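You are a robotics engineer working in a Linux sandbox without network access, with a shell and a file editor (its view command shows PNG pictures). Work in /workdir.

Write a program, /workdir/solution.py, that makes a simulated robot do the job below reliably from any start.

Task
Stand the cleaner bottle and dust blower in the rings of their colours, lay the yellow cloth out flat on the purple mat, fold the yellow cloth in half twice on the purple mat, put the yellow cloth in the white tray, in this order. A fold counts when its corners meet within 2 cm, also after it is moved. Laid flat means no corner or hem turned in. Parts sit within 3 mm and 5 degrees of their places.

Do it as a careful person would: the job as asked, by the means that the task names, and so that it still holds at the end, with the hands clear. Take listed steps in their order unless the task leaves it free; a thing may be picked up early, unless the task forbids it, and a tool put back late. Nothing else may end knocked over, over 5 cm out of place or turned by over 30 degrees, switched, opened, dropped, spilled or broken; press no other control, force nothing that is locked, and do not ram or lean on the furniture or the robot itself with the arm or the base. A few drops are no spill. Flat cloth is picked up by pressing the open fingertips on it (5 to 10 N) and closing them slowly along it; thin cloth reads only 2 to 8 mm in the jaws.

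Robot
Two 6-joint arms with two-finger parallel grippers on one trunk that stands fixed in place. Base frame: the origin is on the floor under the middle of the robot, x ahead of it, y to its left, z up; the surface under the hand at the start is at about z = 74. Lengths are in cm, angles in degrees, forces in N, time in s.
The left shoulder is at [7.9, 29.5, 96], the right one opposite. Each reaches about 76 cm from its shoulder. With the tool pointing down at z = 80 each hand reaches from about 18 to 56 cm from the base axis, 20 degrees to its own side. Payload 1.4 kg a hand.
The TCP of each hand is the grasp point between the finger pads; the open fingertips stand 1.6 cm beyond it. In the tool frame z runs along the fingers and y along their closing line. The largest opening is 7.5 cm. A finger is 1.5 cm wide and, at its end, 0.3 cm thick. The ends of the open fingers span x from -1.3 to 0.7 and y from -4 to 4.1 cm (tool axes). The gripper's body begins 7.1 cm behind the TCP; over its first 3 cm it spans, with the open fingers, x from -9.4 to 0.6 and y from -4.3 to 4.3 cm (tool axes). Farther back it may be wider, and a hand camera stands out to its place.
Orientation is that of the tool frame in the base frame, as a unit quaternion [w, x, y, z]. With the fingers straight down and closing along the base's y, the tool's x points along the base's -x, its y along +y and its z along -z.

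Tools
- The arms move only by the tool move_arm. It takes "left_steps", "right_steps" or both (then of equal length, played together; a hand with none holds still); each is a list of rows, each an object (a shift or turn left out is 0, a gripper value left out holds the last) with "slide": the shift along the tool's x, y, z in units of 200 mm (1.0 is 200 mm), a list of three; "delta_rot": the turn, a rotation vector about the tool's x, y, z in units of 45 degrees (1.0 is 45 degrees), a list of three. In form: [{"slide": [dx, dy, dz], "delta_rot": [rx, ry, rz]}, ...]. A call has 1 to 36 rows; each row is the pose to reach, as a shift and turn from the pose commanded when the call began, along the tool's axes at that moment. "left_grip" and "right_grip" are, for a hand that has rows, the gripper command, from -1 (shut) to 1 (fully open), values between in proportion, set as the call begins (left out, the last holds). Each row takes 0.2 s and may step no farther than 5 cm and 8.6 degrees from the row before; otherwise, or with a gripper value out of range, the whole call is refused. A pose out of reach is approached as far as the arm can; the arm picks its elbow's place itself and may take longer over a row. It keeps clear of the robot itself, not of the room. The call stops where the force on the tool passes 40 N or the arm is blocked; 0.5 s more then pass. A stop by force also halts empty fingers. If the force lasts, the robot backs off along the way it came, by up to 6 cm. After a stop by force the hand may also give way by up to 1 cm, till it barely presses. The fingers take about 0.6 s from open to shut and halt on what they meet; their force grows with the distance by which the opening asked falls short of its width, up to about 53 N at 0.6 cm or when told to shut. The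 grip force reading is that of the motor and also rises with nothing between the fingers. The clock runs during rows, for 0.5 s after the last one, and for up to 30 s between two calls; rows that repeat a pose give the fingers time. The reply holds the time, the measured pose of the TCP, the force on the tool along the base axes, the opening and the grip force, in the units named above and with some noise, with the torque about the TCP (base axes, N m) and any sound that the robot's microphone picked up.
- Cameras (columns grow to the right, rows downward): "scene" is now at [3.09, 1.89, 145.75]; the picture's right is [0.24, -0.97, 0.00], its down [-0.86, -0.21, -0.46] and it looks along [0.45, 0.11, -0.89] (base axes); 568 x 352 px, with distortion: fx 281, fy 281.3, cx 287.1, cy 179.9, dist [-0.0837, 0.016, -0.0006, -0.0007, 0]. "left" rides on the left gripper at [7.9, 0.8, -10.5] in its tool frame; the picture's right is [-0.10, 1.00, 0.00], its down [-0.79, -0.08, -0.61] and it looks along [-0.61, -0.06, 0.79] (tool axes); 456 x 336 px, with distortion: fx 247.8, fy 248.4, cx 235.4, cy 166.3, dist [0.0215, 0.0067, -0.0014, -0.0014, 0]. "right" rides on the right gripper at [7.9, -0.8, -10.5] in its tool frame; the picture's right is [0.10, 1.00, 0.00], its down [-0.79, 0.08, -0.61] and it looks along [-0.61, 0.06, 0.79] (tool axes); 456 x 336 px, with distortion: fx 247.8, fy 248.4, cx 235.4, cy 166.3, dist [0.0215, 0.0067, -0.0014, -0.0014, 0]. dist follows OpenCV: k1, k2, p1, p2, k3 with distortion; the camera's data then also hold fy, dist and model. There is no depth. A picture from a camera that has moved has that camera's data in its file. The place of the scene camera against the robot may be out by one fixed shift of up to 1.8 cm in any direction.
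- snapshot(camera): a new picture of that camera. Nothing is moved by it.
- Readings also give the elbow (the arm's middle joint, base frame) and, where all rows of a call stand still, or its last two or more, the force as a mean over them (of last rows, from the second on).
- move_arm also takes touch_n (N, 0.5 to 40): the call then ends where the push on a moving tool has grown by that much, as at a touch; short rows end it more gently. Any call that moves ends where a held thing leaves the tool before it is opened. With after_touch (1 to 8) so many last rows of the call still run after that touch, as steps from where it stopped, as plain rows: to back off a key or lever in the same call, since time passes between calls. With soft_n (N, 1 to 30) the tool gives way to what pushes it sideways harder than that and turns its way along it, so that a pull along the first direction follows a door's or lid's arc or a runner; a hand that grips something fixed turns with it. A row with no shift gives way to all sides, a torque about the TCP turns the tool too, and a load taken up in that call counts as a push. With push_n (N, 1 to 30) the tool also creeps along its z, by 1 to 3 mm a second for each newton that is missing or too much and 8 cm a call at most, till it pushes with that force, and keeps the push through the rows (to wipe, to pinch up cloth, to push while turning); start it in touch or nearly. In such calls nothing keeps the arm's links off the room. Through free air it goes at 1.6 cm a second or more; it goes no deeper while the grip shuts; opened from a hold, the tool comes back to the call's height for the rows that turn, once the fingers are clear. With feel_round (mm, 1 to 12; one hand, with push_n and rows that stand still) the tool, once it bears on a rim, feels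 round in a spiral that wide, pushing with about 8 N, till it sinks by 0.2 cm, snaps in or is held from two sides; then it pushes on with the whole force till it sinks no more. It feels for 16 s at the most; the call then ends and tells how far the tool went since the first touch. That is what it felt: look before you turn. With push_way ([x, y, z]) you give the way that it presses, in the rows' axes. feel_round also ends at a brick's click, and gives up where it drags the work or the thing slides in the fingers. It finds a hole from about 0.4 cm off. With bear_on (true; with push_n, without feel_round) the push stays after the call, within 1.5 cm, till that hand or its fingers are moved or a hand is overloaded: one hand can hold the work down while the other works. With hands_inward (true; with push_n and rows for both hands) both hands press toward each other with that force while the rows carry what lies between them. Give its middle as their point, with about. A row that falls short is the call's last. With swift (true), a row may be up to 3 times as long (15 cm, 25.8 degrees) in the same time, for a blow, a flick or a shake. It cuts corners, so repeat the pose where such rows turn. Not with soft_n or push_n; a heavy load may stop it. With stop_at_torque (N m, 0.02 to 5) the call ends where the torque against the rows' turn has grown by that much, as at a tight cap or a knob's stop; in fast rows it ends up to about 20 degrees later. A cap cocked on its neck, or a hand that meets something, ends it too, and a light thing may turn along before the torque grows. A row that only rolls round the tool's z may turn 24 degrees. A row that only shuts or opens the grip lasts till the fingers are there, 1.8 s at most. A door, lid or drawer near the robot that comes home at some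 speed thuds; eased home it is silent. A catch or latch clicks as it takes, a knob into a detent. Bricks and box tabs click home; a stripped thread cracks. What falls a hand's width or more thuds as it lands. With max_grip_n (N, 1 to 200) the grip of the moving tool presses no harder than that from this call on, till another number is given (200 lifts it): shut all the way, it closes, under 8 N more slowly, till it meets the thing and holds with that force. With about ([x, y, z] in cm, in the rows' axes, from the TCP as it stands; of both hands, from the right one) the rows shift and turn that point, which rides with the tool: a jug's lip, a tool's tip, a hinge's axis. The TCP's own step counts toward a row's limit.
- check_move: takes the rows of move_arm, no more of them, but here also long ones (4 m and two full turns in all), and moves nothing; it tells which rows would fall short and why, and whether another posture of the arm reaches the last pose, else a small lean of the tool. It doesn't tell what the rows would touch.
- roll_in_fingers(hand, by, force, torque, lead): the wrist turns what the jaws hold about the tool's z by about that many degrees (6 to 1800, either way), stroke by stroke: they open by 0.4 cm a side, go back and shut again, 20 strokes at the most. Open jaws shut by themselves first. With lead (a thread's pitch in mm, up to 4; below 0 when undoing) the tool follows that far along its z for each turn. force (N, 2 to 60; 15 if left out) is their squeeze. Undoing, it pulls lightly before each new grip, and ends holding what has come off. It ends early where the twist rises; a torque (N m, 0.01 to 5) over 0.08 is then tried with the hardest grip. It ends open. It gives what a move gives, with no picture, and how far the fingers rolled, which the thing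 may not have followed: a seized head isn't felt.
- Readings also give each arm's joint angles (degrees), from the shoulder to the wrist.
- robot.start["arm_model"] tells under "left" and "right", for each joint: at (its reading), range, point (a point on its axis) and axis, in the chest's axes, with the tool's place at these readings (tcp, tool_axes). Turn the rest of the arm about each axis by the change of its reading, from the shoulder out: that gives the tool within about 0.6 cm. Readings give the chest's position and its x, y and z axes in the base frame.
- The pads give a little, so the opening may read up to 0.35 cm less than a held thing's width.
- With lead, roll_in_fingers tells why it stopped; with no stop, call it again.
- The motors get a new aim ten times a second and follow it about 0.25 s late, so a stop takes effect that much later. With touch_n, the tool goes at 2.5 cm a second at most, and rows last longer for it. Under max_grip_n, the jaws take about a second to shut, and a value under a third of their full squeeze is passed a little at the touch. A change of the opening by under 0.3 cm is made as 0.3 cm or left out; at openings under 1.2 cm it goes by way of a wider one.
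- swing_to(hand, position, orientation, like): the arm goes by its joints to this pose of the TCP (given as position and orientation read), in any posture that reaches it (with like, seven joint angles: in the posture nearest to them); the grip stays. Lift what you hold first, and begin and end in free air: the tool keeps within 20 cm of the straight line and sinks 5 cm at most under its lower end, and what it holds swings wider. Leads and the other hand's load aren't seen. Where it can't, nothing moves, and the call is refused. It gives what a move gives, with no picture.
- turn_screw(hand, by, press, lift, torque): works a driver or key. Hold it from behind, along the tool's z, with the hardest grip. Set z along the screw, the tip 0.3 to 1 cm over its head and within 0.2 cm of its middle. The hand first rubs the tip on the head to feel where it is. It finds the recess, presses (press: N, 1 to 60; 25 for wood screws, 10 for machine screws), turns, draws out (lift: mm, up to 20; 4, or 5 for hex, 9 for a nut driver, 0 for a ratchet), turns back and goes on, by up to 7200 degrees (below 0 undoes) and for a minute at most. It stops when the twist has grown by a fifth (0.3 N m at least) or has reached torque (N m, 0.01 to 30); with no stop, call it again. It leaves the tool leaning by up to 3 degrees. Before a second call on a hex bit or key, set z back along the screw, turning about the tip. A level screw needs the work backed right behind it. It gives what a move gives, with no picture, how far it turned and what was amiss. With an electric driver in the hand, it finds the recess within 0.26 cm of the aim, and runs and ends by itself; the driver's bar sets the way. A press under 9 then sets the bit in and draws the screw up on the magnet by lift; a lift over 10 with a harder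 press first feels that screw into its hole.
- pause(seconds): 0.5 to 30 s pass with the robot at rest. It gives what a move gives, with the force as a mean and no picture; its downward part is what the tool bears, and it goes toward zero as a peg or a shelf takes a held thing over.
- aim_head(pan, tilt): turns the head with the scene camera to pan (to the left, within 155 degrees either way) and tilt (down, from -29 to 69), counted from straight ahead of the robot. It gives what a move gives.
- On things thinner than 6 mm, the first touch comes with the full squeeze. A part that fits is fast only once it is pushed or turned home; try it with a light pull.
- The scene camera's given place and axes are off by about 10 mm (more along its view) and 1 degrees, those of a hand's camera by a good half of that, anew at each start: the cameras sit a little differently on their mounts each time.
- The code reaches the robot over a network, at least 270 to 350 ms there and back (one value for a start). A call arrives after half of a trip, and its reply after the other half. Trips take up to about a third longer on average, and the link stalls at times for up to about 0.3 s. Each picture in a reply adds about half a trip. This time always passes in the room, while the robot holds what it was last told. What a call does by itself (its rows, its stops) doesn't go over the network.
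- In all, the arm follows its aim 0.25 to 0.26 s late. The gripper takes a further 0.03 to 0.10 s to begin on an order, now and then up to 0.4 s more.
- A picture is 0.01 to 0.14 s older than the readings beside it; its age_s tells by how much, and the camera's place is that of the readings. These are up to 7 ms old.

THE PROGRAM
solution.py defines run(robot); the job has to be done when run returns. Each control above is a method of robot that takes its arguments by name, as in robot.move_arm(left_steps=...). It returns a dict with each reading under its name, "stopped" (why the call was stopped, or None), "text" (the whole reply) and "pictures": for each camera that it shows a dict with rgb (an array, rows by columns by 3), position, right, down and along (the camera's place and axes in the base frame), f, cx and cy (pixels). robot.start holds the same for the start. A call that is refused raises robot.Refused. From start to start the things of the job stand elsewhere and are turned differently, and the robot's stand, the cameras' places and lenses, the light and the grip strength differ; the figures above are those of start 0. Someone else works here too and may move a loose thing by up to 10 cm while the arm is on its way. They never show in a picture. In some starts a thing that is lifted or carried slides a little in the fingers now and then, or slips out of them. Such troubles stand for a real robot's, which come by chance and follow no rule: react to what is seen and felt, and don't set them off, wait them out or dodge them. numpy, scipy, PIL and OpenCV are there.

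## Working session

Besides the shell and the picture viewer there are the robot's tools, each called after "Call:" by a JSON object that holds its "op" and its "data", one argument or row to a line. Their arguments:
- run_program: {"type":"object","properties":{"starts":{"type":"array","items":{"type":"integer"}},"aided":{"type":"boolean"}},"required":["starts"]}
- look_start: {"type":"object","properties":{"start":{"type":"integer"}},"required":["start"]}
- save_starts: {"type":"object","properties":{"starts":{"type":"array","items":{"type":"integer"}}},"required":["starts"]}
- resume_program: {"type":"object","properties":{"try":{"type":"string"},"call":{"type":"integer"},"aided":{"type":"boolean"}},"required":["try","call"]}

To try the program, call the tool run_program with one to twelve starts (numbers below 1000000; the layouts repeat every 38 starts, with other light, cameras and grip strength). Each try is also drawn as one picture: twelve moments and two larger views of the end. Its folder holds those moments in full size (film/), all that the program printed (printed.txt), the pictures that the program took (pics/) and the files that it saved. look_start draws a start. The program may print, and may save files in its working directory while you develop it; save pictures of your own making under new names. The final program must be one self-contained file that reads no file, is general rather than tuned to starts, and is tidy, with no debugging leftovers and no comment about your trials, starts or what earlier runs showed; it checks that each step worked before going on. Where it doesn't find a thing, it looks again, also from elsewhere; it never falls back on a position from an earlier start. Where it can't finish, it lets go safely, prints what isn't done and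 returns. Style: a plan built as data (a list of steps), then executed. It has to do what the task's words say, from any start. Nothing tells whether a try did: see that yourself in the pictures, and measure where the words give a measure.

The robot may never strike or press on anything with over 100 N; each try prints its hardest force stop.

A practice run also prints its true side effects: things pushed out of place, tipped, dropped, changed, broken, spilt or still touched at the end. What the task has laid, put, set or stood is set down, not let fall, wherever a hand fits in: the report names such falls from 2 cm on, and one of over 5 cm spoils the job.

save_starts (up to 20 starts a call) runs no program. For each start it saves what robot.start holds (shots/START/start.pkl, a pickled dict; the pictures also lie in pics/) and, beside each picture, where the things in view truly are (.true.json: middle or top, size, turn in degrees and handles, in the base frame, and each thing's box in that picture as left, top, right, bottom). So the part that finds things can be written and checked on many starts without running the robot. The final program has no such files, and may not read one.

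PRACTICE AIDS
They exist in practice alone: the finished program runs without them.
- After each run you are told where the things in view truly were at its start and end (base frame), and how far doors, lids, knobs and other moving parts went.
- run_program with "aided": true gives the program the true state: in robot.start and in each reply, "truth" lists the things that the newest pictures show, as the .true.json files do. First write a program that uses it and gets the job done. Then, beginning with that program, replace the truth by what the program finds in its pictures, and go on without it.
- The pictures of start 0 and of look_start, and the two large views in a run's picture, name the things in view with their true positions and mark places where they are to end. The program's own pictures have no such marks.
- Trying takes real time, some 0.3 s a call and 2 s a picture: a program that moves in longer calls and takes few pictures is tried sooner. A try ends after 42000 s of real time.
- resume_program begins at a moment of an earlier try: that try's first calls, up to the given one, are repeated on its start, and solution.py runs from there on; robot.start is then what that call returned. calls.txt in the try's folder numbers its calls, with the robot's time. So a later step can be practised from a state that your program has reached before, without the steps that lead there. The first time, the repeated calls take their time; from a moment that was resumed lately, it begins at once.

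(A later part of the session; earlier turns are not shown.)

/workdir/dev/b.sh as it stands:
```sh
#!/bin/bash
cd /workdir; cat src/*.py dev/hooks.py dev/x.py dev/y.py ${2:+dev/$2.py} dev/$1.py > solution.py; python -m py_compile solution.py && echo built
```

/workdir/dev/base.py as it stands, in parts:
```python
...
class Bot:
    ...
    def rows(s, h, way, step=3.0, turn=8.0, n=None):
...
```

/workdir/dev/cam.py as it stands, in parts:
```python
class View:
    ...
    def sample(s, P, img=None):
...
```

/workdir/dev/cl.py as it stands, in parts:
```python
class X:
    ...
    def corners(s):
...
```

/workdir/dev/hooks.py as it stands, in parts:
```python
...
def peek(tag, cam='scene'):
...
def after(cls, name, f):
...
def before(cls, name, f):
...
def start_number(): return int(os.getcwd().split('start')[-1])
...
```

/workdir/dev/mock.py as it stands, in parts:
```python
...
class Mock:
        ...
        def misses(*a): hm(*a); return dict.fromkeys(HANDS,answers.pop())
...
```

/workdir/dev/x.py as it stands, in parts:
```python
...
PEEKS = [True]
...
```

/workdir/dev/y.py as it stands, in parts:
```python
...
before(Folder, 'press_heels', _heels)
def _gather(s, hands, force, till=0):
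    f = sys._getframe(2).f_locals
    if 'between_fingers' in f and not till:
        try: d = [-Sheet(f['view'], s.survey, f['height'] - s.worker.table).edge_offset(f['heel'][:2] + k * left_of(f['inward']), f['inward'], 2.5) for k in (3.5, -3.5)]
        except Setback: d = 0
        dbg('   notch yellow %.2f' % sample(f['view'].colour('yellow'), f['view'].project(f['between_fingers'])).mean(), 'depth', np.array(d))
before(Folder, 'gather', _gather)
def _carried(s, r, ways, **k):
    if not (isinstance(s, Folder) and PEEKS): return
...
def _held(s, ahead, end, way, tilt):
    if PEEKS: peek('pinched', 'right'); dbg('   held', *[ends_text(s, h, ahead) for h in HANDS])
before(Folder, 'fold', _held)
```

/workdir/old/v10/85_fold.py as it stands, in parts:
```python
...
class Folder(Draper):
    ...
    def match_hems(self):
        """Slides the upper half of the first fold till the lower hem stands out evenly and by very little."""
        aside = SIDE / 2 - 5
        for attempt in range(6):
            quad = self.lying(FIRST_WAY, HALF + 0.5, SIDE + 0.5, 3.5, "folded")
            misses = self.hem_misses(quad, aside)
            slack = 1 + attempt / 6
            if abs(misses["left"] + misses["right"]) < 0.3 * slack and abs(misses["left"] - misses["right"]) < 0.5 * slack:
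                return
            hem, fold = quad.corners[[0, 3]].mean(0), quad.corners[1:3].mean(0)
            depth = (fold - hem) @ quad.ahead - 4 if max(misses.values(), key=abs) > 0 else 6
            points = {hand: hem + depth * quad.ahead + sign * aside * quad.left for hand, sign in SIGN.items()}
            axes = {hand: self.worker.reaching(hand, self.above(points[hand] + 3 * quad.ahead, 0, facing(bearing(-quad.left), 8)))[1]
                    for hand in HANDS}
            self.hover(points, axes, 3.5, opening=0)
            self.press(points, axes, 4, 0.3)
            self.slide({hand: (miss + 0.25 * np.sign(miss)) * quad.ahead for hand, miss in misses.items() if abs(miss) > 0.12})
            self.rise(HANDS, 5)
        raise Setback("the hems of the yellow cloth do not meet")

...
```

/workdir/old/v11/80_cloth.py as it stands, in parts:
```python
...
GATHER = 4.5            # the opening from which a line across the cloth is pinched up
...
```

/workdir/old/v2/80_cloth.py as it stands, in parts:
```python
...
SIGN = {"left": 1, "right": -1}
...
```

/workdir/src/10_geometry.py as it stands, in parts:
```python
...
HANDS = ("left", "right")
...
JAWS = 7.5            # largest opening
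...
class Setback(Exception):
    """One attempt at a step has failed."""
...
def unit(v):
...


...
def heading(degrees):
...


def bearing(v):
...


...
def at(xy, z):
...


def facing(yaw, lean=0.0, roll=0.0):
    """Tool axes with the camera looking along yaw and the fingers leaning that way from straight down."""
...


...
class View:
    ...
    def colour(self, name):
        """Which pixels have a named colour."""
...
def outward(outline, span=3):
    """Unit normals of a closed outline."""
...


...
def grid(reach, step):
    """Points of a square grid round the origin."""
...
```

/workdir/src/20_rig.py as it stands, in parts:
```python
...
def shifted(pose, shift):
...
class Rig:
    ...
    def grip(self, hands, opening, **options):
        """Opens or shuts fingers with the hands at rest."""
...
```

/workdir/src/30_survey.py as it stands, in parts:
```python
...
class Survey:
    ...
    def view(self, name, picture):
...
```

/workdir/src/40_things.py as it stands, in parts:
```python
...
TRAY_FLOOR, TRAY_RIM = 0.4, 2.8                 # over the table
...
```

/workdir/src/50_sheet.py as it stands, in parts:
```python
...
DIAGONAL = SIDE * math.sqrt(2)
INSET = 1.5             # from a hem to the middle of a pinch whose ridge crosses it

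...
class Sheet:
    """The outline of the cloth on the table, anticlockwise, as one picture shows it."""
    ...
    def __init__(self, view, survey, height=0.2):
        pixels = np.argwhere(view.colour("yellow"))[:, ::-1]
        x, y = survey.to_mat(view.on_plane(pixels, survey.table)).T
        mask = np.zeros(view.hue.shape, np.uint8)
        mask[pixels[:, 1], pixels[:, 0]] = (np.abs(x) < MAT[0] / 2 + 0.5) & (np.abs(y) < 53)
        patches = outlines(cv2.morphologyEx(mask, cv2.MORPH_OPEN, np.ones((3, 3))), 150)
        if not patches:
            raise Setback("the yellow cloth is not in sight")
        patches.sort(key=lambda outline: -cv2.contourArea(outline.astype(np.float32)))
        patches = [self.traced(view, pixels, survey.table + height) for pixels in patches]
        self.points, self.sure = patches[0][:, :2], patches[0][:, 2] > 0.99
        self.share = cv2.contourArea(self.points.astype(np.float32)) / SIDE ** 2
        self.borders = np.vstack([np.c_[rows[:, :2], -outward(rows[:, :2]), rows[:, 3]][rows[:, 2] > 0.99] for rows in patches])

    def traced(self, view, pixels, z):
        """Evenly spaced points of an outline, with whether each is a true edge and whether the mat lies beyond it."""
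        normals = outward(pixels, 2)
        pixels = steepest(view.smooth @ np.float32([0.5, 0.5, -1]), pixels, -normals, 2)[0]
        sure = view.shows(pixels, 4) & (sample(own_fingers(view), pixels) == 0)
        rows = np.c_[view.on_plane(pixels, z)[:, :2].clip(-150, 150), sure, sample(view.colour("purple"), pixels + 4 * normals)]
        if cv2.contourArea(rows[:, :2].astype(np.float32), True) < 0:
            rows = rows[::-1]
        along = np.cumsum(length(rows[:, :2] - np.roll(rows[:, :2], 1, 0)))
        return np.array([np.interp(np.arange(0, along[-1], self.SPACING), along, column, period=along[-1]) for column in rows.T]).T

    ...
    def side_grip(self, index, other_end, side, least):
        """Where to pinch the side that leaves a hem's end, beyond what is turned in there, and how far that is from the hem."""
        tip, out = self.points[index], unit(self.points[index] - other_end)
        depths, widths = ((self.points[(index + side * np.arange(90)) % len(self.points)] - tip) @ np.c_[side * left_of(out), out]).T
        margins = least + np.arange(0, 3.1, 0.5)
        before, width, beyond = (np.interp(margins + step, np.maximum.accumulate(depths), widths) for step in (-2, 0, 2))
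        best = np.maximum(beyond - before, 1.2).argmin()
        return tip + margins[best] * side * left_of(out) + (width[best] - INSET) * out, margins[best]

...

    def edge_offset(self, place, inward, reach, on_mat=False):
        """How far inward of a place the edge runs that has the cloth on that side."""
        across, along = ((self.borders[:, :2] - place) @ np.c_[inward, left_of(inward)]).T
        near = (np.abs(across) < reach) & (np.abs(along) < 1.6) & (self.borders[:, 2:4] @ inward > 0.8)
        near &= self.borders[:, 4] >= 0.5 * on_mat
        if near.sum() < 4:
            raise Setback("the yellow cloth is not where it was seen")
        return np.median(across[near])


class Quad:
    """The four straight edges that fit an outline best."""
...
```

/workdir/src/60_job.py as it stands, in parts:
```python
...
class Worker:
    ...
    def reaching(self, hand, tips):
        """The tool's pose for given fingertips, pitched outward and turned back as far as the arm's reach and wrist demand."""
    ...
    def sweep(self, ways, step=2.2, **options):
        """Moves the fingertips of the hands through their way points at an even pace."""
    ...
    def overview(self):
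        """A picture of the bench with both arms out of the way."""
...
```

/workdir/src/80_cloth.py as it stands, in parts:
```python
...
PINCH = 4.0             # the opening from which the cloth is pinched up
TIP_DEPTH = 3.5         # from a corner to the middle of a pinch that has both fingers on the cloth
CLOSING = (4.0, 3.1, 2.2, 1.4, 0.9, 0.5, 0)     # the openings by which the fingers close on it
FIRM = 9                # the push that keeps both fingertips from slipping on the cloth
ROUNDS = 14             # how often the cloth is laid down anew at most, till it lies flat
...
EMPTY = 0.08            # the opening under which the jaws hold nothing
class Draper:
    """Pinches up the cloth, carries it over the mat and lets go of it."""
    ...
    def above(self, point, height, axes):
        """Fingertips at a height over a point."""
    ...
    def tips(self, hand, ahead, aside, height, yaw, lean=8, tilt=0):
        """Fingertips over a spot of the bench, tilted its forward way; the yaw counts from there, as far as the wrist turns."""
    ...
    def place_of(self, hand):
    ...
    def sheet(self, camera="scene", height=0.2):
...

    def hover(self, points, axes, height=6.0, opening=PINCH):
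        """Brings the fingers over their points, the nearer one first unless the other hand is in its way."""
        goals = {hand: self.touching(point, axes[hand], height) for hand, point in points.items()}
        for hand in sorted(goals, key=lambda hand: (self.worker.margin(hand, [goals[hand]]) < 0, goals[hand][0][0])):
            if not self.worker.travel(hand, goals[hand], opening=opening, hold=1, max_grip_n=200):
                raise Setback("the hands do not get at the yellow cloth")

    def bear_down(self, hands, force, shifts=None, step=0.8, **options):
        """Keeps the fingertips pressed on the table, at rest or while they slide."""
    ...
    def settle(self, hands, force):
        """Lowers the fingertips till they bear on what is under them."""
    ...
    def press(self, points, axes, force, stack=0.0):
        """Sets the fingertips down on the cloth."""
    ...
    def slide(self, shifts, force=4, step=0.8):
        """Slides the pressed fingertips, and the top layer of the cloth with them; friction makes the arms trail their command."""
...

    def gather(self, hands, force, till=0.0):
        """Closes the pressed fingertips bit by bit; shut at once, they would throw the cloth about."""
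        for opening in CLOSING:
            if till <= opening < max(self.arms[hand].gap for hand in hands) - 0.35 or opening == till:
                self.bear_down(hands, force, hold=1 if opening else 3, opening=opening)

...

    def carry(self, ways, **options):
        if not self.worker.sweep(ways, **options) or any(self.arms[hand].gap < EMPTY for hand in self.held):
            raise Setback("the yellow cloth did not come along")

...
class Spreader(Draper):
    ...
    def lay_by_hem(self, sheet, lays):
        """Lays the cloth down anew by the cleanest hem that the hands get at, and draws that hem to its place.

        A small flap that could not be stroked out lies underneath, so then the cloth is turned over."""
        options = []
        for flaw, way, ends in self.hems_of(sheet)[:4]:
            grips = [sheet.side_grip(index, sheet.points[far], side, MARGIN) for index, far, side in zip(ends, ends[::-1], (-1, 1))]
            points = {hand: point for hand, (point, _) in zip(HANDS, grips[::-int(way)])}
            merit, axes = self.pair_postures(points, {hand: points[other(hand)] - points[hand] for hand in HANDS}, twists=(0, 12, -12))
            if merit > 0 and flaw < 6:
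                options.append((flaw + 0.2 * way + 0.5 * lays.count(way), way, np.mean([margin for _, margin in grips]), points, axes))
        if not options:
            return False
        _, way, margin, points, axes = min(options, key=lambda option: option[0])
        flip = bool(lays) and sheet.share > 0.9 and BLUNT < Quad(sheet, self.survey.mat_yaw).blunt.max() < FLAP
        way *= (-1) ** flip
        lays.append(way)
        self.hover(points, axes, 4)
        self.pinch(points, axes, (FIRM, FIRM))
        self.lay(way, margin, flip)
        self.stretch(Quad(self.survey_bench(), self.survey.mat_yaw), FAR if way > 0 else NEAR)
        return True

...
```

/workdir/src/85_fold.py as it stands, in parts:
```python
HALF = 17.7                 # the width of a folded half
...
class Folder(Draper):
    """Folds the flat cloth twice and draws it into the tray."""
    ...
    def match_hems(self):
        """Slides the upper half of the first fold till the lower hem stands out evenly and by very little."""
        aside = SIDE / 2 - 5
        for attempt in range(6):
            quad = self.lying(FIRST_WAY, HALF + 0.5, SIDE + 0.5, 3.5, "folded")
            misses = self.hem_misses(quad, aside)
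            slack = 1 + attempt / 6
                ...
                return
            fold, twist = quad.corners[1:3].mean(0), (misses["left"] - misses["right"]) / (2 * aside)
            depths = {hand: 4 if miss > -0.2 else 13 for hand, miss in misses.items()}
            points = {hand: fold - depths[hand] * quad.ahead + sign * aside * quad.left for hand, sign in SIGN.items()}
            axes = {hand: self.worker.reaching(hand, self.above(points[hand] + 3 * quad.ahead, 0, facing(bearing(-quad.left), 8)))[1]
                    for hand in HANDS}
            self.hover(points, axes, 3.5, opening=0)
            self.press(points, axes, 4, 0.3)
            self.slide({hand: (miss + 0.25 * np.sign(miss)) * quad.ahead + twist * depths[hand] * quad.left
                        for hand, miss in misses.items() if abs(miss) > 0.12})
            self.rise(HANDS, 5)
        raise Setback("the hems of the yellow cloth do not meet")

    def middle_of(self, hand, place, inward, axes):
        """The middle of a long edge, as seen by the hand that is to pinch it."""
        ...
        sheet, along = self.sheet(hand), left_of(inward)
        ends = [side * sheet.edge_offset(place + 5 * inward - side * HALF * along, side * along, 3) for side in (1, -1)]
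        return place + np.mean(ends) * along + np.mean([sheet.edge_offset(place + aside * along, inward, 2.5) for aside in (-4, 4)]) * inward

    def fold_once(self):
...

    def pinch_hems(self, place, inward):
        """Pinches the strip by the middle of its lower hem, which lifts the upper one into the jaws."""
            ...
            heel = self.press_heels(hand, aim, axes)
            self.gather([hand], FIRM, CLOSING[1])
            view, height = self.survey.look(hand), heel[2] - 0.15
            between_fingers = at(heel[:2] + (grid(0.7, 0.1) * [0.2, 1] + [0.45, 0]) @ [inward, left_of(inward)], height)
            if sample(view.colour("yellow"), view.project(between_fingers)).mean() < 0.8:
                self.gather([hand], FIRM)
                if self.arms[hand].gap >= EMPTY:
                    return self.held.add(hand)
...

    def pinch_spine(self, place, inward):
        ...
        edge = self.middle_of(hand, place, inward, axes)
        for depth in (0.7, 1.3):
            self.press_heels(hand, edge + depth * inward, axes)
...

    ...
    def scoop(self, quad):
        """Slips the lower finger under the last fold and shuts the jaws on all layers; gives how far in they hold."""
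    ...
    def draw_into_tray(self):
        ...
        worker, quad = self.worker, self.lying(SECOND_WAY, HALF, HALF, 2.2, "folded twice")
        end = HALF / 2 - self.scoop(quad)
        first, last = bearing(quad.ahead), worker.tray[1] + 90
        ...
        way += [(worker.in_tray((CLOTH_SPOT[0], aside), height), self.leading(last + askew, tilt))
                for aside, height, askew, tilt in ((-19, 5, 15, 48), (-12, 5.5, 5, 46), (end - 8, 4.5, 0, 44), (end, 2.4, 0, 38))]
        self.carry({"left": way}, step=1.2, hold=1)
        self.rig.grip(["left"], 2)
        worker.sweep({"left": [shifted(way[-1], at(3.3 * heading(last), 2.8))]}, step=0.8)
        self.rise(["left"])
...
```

View /workdir/view/a.png

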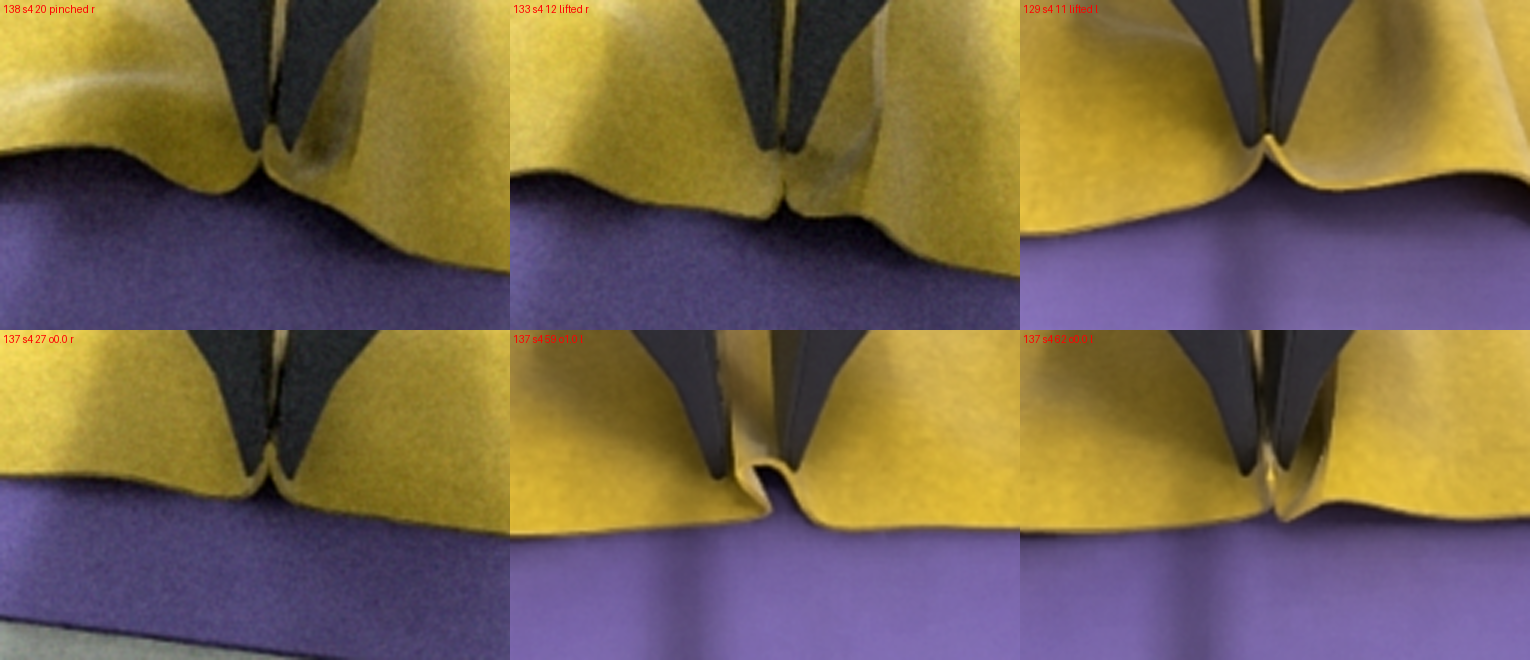

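```bash
cd /workdir; python - <<'E'
p='src/80_cloth.py'; s=open(p).read()
a=s.index("    def gather(self"); b=s.index("    def carry(self")
s=s[:a]+'''    def gather(self, hands, openings, force=FIRM):
        """Closes the pressed fingertips along the cloth, from one opening to the next."""
        for opening in openings:
            self.bear_down(hands, force, hold=1 if opening else 5, opening=opening)

    def pinch(self, points, axes, openings=(0,), force=7):
        """Presses the open fingertips on the cloth and closes them along it; where that leaves them empty, once more."""
        for push in (force, FIRM):
            self.press(points, axes, push)
            self.gather(points, openings, push)
            self.held.update(points)
            if not self.worker.sweep({hand: [self.above(self.place_of(hand), 1.8, axes[hand])] for hand in points}, step=1):
                self.rig.grip(points, 0)
            points = {hand: points[hand] for hand in points if self.arms[hand].gap < EMPTY}
            if not points:
                return
            self.held.difference_update(points)
            self.rig.grip(points, PINCH + 1)
        raise Setback("the fingers came up empty")

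    def pinch_line(self, points, axes):
        """Pinches up a line across the flat cloth with both hands, slowly, so that one even ridge rises."""
        self.hover(points, axes, 4, GATHER)
        self.pinch(points, axes, CLOSING, FIRM)

'''+s[b:]
s=s.replace("CLOSING = (4.0, 3.1, 2.2, 1.4, 0.9, 0.5, 0)     # the openings by which the fingers close on it\n","GATHER = 4.7            # the opening from which a line across the cloth is pinched up\nCLOSING = (3.8, 2.9, 2.0, 1.2, 0.6, 0)      # the openings by which the fingers close on that line\n")
s=s.replace("""        self.hover(points, axes, 4)
        self.pinch(points, axes, (FIRM, FIRM))
""","        self.pinch_line(points, axes)\n")
open(p,'w').write(s)
p='src/50_sheet.py'; s=open(p).read()
s=s.replace("INSET = 1.5 ","INSET = 2.1 ").replace("np.arange(0, 3.1, 0.5)","np.array([0, 1.6, 3.2])")
open(p,'w').write(s)
p='src/85_fold.py'; s=open(p).read()
s=s.replace("""        self.hover(points, axes, 4)
        self.pinch(points, axes, (FIRM, FIRM))
""","        self.pinch_line(points, axes)\n")
s=s.replace("opening=PINCH","opening=GATHER")
s=s.replace("self.gather([hand], FIRM, CLOSING[1])","self.gather([hand], CLOSING[:1])")
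s=s.replace("""                self.gather([hand], FIRM)
""","""                self.gather([hand], CLOSING[1:3])
                self.take_deeper(hand, inward)
                self.gather([hand], CLOSING[3:])
""")
s=s.replace("            self.gather([hand], FIRM)\n","            self.gather([hand], CLOSING)\n")
s=s.replace("grid(0.7, 0.1) * [0.2, 1]","grid(1, 0.1) * [0.15, 1]")
s=s.replace("for depth in (0.7, 1.3)","for depth in (0.3, 1.3)")
s=s.replace("    def pinch_hems(",'''    def take_deeper(self, hand, inward):
        """Sets the fingertips down again farther along the ridge that stands between them."""
        self.worker.sweep({hand: [shifted(self.worker.tips(hand), at(far * inward, 1.1)) for far in (0, 1.2)]}, step=0.6)
        self.settle([hand], FIRM)

    def pinch_hems(''')
s=s.replace("""            fold, twist = quad.corners[1:3].mean(0), (misses["left"] - misses["right"]) / (2 * aside)
            depths = {hand: 4 if miss > -0.2 else 13 for hand, miss in misses.items()}
            points = {hand: fold - depths[hand] * quad.ahead + sign * aside * quad.left for hand, sign in SIGN.items()}
            axes = {hand: self.worker.reaching(hand, self.above(points[hand] + 3 * quad.ahead, 0, facing(bearing(-quad.left), 8)))[1]
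                    for hand in HANDS}
""","""            points = {hand: quad.corners[1:3].mean(0) - (4 if misses[hand] > -0.2 else 13) * quad.ahead + sign * aside * quad.left
                      for hand, sign in SIGN.items()}
            ends = {hand: self.above(points[hand] + (max(miss, 0) + 2.5) * quad.ahead, 0, facing(bearing(-quad.left), 8))
                    for hand, miss in misses.items()}
            axes = {hand: self.worker.reaching(hand, end)[1] for hand, end in ends.items()}
""")
s=s.replace("""            self.slide({hand: (miss + 0.25 * np.sign(miss)) * quad.ahead + twist * depths[hand] * quad.left
                        for hand, miss in misses.items() if abs(miss) > 0.12})
""","""            self.slide({hand: (miss + 0.25 * np.sign(miss)) * quad.ahead for hand, miss in misses.items() if abs(miss) > 0.12})
""")
s=s.replace("""        ends = [side * sheet.edge_offset(place + 5 * inward - side * HALF * along, side * along, 3) for side in (1, -1)]
        return place + np.mean(ends) * along + np.mean([sheet.edge_offset(place + aside * along, inward, 2.5) for aside in (-4, 4)]) * inward
""","""        ends = [side * sheet.edge_offset(place + 6.5 * inward - side * HALF * along, side * along, 3, 4.5) for side in (1, -1)]
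        return place + np.mean(ends) * along + sheet.edge_offset(place, inward, 2.5, 4.5) * inward
""")
s=s.replace("end = HALF / 2 - self.scoop(quad)","end = HALF / 2 + 0.8 - self.scoop(quad)").replace("at(3.3 * heading(last), 2.8)","at(2.8 * heading(last), 3.4)").replace("(end, 2.4, 0, 38)","(end, 2.4, 0, 36)")
open(p,'w').write(s)
p='src/50_sheet.py'; s=open(p).read()
s=s.replace("def edge_offset(self, place, inward, reach, on_mat=False):","def edge_offset(self, place, inward, reach, span=1.6):").replace("(np.abs(along) < 1.6)","(np.abs(along) < span)").replace("        near &= self.borders[:, 4] >= 0.5 * on_mat\n","")
s=s.replace("np.c_[rows[:, :2], -outward(rows[:, :2]), rows[:, 3]]","np.c_[rows[:, :2], -outward(rows[:, :2])]").replace(""", sure, sample(view.colour("purple"), pixels + 4 * normals)]""",", sure]").replace("with whether each is a true edge and whether the mat lies beyond it","with whether each is a true edge")
open(p,'w').write(s)
p='dev/y.py'; s=open(p).read()
s=s.replace("""def _gather(s, hands, force, till=0):""","def _gather(s, hands, openings, *a):").replace("in f and not till:","in f and openings[0] == CLOSING[1]:")
s=s.replace("before(Folder, 'gather', _gather)\n","""_gather0 = Draper.gather
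def gather(s, hands, openings, *a):
    if PEEKS and isinstance(s, Folder) and len(openings) > 4:
        _gather0(s, hands, openings[:1], *a)
        for h in hands: peek('tent', h)
        openings = openings[1:]
    _gather0(s, hands, openings, *a)
Draper.gather = gather
before(Folder, 'gather', _gather)
def corner_view(s, hand, quad, tag, base=0):
    try:
        p = quad.corners[3] + 4 * unit(quad.middle - quad.corners[3])
        s.hover({hand: p}, {hand: facing(bearing(quad.middle - p), 12)}, 6 + base, JAWS); peek(tag, hand)
    except Setback: pass
def _tray_view(s, r):
    if PEEKS: corner_view(s, 'left', Quad(Sheet(s.worker.overview(), s.survey, TRAY_FLOOR + 0.4), s.worker.tray[1] + 90), 'corner', 0.5)
after(Folder, 'in_compartment', _tray_view)
""")
s=s.replace("if PEEKS: peek('pinched', 'right');","if PEEKS and not tilt: peek('pinched', 'left'); peek('pinched', 'right');")
open(p,'w').write(s)
E
grep -n "on_mat=\|edge_offset" src/*.py | cut -c1-140
cat >> dev/e30.py <<'E'
E
cp dev/e30.py dev/e31.py; cat >> dev/e31.py <<'E'
SETBACKS = 0
if start_number() % 2: Folder.take_deeper = lambda *a: None
E
bash dev/b.sh e31; sed -n 1,30p dev/mock.py | cut -c1-170
```

```text
src/50_sheet.py:102:    def edge_offset(self, place, inward, reach, span=1.6):
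src/85_fold.py:80:        ends = [side * sheet.edge_offset(place + 6.5 * inward - side * HALF * along, side * along, 3, 4.5) for side in (1,
src/85_fold.py:81:        return place + np.mean(ends) * along + sheet.edge_offset(place, inward, 2.5, 4.5) * inward
src/85_fold.py:125:                miss = 0.2 + Sheet(view, self.survey, height - self.worker.table).edge_offset(heel[:2], inward, 2.5)
built
# kinematic stand-in for the robot with a painted cloth: finds crashes and tight spots in the cloth steps
exec(open('/workdir/dev/lib.py').read())
class Mock:
    class Refused(Exception): pass
    def __init__(s,n):
        s.start,s.T=start(n); s.pose={h:Arm(h,s.start).read for h in HANDS}; s.gap={h:7.5 for h in HANDS}; s.t=0; s.poly=None
        s.mount={}
        for h in HANDS:
            v=View(s.start['pictures'][h]); s.mount[h]=((v.position-s.pose[h][0])@s.pose[h][1], s.pose[h][1].T@v.axes)
    def reply(s):
        r={'stopped':None,'t':s.t}
        for h in HANDS:
            x,y,z,w=Rotation.from_matrix(s.pose[h][1]).as_quat(); r.update({h+'_position':s.pose[h][0],h+'_orientation':[w,x,y,z],h+'_finger_gap':s.gap[h],h+'_ft_force':[
        return r
    def move_arm(s,**k):
        w=s.w; rows={}
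        for h in HANDS:
            if h+'_steps' in k:
                p,a=w.arms[h].told; rows[h]=[(p+a@np.array(r.get('slide',[0,0,0]))*20,a@turn(np.array(r.get('delta_rot',[0,0,0]))*45)) for r in k[h+'_steps']]
                if h+'_grip' in k: s.gap[h]=max(.25,(k[h+'_grip']+1)*3.75)
        n=len(next(iter(rows.values()))); s.t+=n*.2+.9
        import sys; f=sys._getframe(1); names=[]
        while f: names.append(f.f_code.co_name); f=f.f_back
        name='<'.join(x for x in names if x not in('call','move','sweep','carry','<module>','travel','run_all'))
        worst={}
        for i in range(n):
            for h in rows: s.pose[h]=rows[h][i]
            room=room_between(*[w.arms[h].balls(s.pose[h]) for h in HANDS]); worst['room']=min(worst.get('room',(99,)),(room-4,i))
            for h in rows:
                b=hand_balls(s.gap[h]); pts=s.pose[h][0]+b[:,:3]@s.pose[h][1].T
```

```bash
cd /workdir && ls && wc -l src/*.py && cat dev/b.sh && cat src/85_fold.py
```

```text
__pycache__
dev
old
pics
runs
shots
solution.py
src
start0
view
   244 src/10_geometry.py
   137 src/20_rig.py
   176 src/30_survey.py
   208 src/40_things.py
   161 src/50_sheet.py
   180 src/60_job.py
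   305 src/70_stand.py
   474 src/80_cloth.py
   194 src/85_fold.py
    35 src/90_plan.py
  2114 total
#!/bin/bash
cd /workdir; cat src/*.py dev/hooks.py dev/x.py dev/y.py ${2:+dev/$2.py} dev/$1.py > solution.py; python -m py_compile solution.py && echo built


HALF = 17.7                 # the width of a folded half
BARE = 0.6                  # how far the lower hem is to stand out, so that a pinch takes both layers
FIRST_WAY = 50              # the first fold is laid askew, so that both arms get at the line of the second
SECOND_WAY = 145            # the way in which the second fold is laid
TAUT = 0.8                  # how far each hand is sent outward along that line
SCOOP = 2.8                 # the opening that takes all layers between the fingers


class Folder(Draper):
    """Folds the flat cloth twice and draws it into the tray."""

    def lying(self, way, depth, width, leeway, what):
        """The edges of the cloth, if it lies on the mat with these measures along a way and across it."""
        quad = Quad(self.survey_bench(), self.survey.mat_yaw + way)
        inner = quad.corners + 0.4 * leeway * unit(quad.middle - quad.corners)
        if not (quad.measures(depth, width, leeway) and quad.ragged < leeway + 0.3 and self.on_mat(inner)):
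            raise Setback(f"the yellow cloth does not lie {what} on the mat")
        return quad

    @staticmethod
    def stations(grip, middle, ahead, end, way, tilt):
        """Fingertips on the way that lifts a fold's line, turns it and lays it down at an end, the hems trailing."""
        (point, axes), rows = grip, []
        point = point + TAUT * unit(point - middle)
        hung = end - 22 * way
        for place, height, turned, tilted in ((middle, 10, 0, 0), ((2 * middle + hung) / 3, 18, 0.3, 0), (hung, 21.5, 1, 0),
                                              (hung, 17.3, 1, 0.3), (end - 14.5 * way, 14.5, 1, 0.7), (end - 8 * way, 9.5, 1, 1),
                                              (end - 3.5 * way, 4.5, 1, 1), (end - way, 2, 1, 1), (end, 1.5, 1, 1)):
            spin = turn(UP * turned * wrap(bearing(way) - bearing(ahead)))
            rows.append((place + spin[:2, :2] @ (point - middle), height, turn(at(left_of(way), 0) * tilt * tilted) @ spin @ axes))
        return rows

    def fold(self, ahead, end, way, tilt):
        """Lifts the cloth by the line that both hands hold; the half that lay ahead of it comes to lie underneath."""
        middle = np.mean([self.place_of(hand) for hand in HANDS], 0)
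        ways = {hand: [self.above(*row) for row in self.stations((self.place_of(hand), self.worker.tips(hand)[1]), middle, ahead, end, way, tilt)]
                for hand in HANDS}
        self.carry({hand: rows[:3] for hand, rows in ways.items()}, step=2, hold=2)
        self.carry({hand: rows[3:] for hand, rows in ways.items()}, step=1.6, hold=1)
        self.rig.grip(HANDS, 3)
        self.worker.sweep({hand: [shifted(rows[-1], at(way * tilt / 10, 2))] for hand, rows in ways.items()}, step=1.5)
        self.rise(HANDS)

    def hem_misses(self, quad, aside):
        """How far the upper half is to go toward the fold, at a distance right and left of its middle."""
        middle = quad.corners[[0, 3]].mean(0)
        self.hover({"right": middle}, {"right": facing(bearing(quad.ahead), 25)}, 5)
        bare = bare_hem(self.survey.look("right"), self.worker.table + 0.2, middle, quad.ahead, (-aside, aside))
        if bare is None:
            bare = np.minimum(2 * (HALF - 0.2 - quad.sides[[0, 2]]), -0.1)
        return dict(zip(("right", "left"), BARE - bare))

    def match_hems(self):
        """Slides the upper half of the first fold till the lower hem stands out evenly and by very little."""
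        aside = SIDE / 2 - 5
        for attempt in range(6):
            quad = self.lying(FIRST_WAY, HALF + 0.5, SIDE + 0.5, 3.5, "folded")
            misses = self.hem_misses(quad, aside)
            slack = 1 + attempt / 6
            if abs(misses["left"] + misses["right"]) < 0.3 * slack and abs(misses["left"] - misses["right"]) < 0.5 * slack:
                return
            points = {hand: quad.corners[1:3].mean(0) - (4 if misses[hand] > -0.2 else 13) * quad.ahead + sign * aside * quad.left
                      for hand, sign in SIGN.items()}
            ends = {hand: self.above(points[hand] + (max(miss, 0) + 2.5) * quad.ahead, 0, facing(bearing(-quad.left), 8))
                    for hand, miss in misses.items()}
            axes = {hand: self.worker.reaching(hand, end)[1] for hand, end in ends.items()}
            self.hover(points, axes, 3.5, opening=0)
            self.press(points, axes, 4, 0.3)
            self.slide({hand: (miss + 0.25 * np.sign(miss)) * quad.ahead for hand, miss in misses.items() if abs(miss) > 0.12})
            self.rise(HANDS, 5)
        raise Setback("the hems of the yellow cloth do not meet")

    def middle_of(self, hand, place, inward, axes):
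        """The middle of a long edge, as seen by the hand that is to pinch it."""
        position, _ = self.touching(place + 6 * inward * (axes[:2, 0] @ inward > 0), axes, 0)
        self.worker.travel(hand, (position - 12.5 * axes[:, 2], axes), opening=0, hold=1, max_grip_n=200)
        sheet, along = self.sheet(hand), left_of(inward)
        ends = [side * sheet.edge_offset(place + 6.5 * inward - side * HALF * along, side * along, 3, 4.5) for side in (1, -1)]
        return place + np.mean(ends) * along + sheet.edge_offset(place, inward, 2.5, 4.5) * inward

    def fold_once(self):
        """Lifts the cloth by its middle line, lays it down folded and matches its hems."""
        quad = self.lying(0, SIDE, SIDE, 1.6, "flat")
        places = {"left": quad.corners[2:].mean(0), "right": quad.corners[:2].mean(0)}
        axes = {hand: facing(bearing(-sign * quad.left), 8) for hand, sign in SIGN.items()}
        points = {hand: self.middle_of(hand, places[hand], -sign * quad.left, axes[hand]) - INSET * sign * quad.left for hand, sign in SIGN.items()}
        self.pinch_line(points, axes)
        way = heading(self.survey.mat_yaw + FIRST_WAY)
        middle = self.spot(max(41.5, self.near + 20), min(self.robot_line + 4, self.tray_side - 20))
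        self.fold(quad.ahead, middle + (HALF / 2 - 1.2) * way, way, 0)
        self.match_hems()
        self.lying(FIRST_WAY, HALF, SIDE, 1.7, "folded")

    def press_heels(self, hand, point, axes, force=FIRM):
        """Presses the lowest corners of the open, leaning fingertips on a point; gives where they have come to rest."""
        heel = 0.7 * np.sign(-axes[2, 0]) * axes[:, 0]
        self.worker.sweep({hand: [self.above(point - heel[:2], 3.5, axes)]}, opening=GATHER, hold=1)
        self.press({hand: point - heel[:2]}, {hand: axes}, force, 0.3)
        return self.fingertips(hand) + heel

    def take_deeper(self, hand, inward):
        """Sets the fingertips down again farther along the ridge that stands between them."""
        self.worker.sweep({hand: [shifted(self.worker.tips(hand), at(far * inward, 1.1)) for far in (0, 1.2)]}, step=0.6)
        self.settle([hand], FIRM)

    def pinch_hems(self, place, inward):
        """Pinches the strip by the middle of its lower hem, which lifts the upper one into the jaws."""
        hand, axes = "right", facing(bearing(inward), 30)
        aim = self.middle_of(hand, place, inward, axes) + 0.2 * inward
        for _ in range(6):
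            heel = self.press_heels(hand, aim, axes)
            self.gather([hand], CLOSING[:1])
            view, height = self.survey.look(hand), heel[2] - 0.15
            between_fingers = at(heel[:2] + (grid(1, 0.1) * [0.15, 1] + [0.45, 0]) @ [inward, left_of(inward)], height)
            if sample(view.colour("yellow"), view.project(between_fingers)).mean() < 0.8:
                self.gather([hand], CLOSING[1:3])
                self.take_deeper(hand, inward)
                self.gather([hand], CLOSING[3:])
                if self.arms[hand].gap >= EMPTY:
                    return self.held.add(hand)
                miss = 0.5
            else:
                miss = 0.2 + Sheet(view, self.survey, height - self.worker.table).edge_offset(heel[:2], inward, 2.5)
                self.bear_down([hand], FIRM, hold=1, opening=GATHER)
            self.rise([hand], 2)
            aim = aim + 0.6 * miss * inward
            if abs(miss) < 0.35:
                self.press_heels(hand, aim + 2 * inward, axes, 4)
                self.slide({hand: 0.6 * inward})
                self.rise([hand], 2)
        raise Setback("the fingers do not get the lower hem")

    def pinch_spine(self, place, inward):
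        """Pinches the strip by the middle of its fold."""
        hand, yaw = "left", bearing(inward)
        axes = max(facing(yaw + 180, -20), facing(yaw, 20), key=lambda axes: min(self.arms[hand].slack(self.touching(place, axes, 4)), 4))
        edge = self.middle_of(hand, place, inward, axes)
        for depth in (0.3, 1.3):
            self.press_heels(hand, edge + depth * inward, axes)
            self.gather([hand], CLOSING)
            if self.arms[hand].gap >= EMPTY:
                return self.held.add(hand)
            self.rise([hand], 2)
        raise Setback("the fingers came up empty")

    def fold_twice(self):
        """Pinches the strip across its middle, at its hems and at its fold, and lays it down by that line."""
        quad = self.lying(FIRST_WAY, HALF, SIDE, 1.7, "folded")
        self.pinch_hems(quad.corners[[0, 3]].mean(0), quad.ahead)
        self.pinch_spine(quad.corners[1:3].mean(0), -quad.ahead)
        end = self.spot(41, min(self.robot_line + 6, self.tray_side - 22))
        self.fold(quad.left, end, heading(self.survey.mat_yaw + SECOND_WAY), 30)
        self.lying(SECOND_WAY, HALF, HALF, 2.2, "folded twice")

    def in_compartment(self):
        """Whether the folded cloth lies in the tray's large compartment."""
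        middle, yaw = self.worker.in_tray(CLOTH_SPOT), self.worker.tray[1]
        quad = Quad(Sheet(self.worker.overview(), self.survey, TRAY_FLOOR + 0.4), yaw)
        inside = np.abs((quad.corners - middle[:2]) @ turn([0, 0, yaw])[:2, :2]).max() < COMPARTMENT / 2 + 0.5
        return inside and quad.measures(HALF, HALF, 2.8)

    @staticmethod
    def leading(way, tilt):
        """Tool axes for a hand that leads along a way with one finger above the other."""
        return turn(at(heading(way + 90), 0) * tilt) @ facing(way - 90)

    def scoop(self, quad):
        """Slips the lower finger under the last fold and shuts the jaws on all layers; gives how far in they hold."""
        edge, way, axes = quad.corners[1:3].mean(0), quad.ahead, self.leading(bearing(quad.ahead), 57)
        lower = axes[:, 1] * (SCOOP / 2 + 0.3)
        start = edge + 1.3 * way - lower[:2]
        self.hover({"left": start + way}, {"left": axes}, 5, SCOOP)
        self.press({"left": start}, {"left": axes}, 3, -lower[2])
        self.slide({"left": -3.3 * way}, 3, step=0.2)
        self.rig.grip(["left"], 0)
        self.held.add("left")
        return (edge - self.fingertips("left")[:2]) @ way

    def draw_into_tray(self):
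        """Draws the cloth by its last fold over the tray's rim, so that its layers stay together."""
        worker, quad = self.worker, self.lying(SECOND_WAY, HALF, HALF, 2.2, "folded twice")
        end = HALF / 2 + 0.8 - self.scoop(quad)
        first, last = bearing(quad.ahead), worker.tray[1] + 90
        way = [self.above(self.place_of("left") + 5 * unit(quad.ahead + heading(last)), 3, self.leading(first + wrap(last - first) / 4, 52))]
        way += [(worker.in_tray((CLOTH_SPOT[0], aside), height), self.leading(last + askew, tilt))
                for aside, height, askew, tilt in ((-19, 5, 15, 48), (-12, 5.5, 5, 46), (end - 8, 4.5, 0, 44), (end, 2.4, 0, 36))]
        self.carry({"left": way}, step=1.2, hold=1)
        self.rig.grip(["left"], 2)
        worker.sweep({"left": [shifted(way[-1], at(2.8 * heading(last), 3.4))]}, step=0.8)
        self.rise(["left"])
        if not self.in_compartment():
            raise Setback("the yellow cloth does not lie folded in the tray")
```

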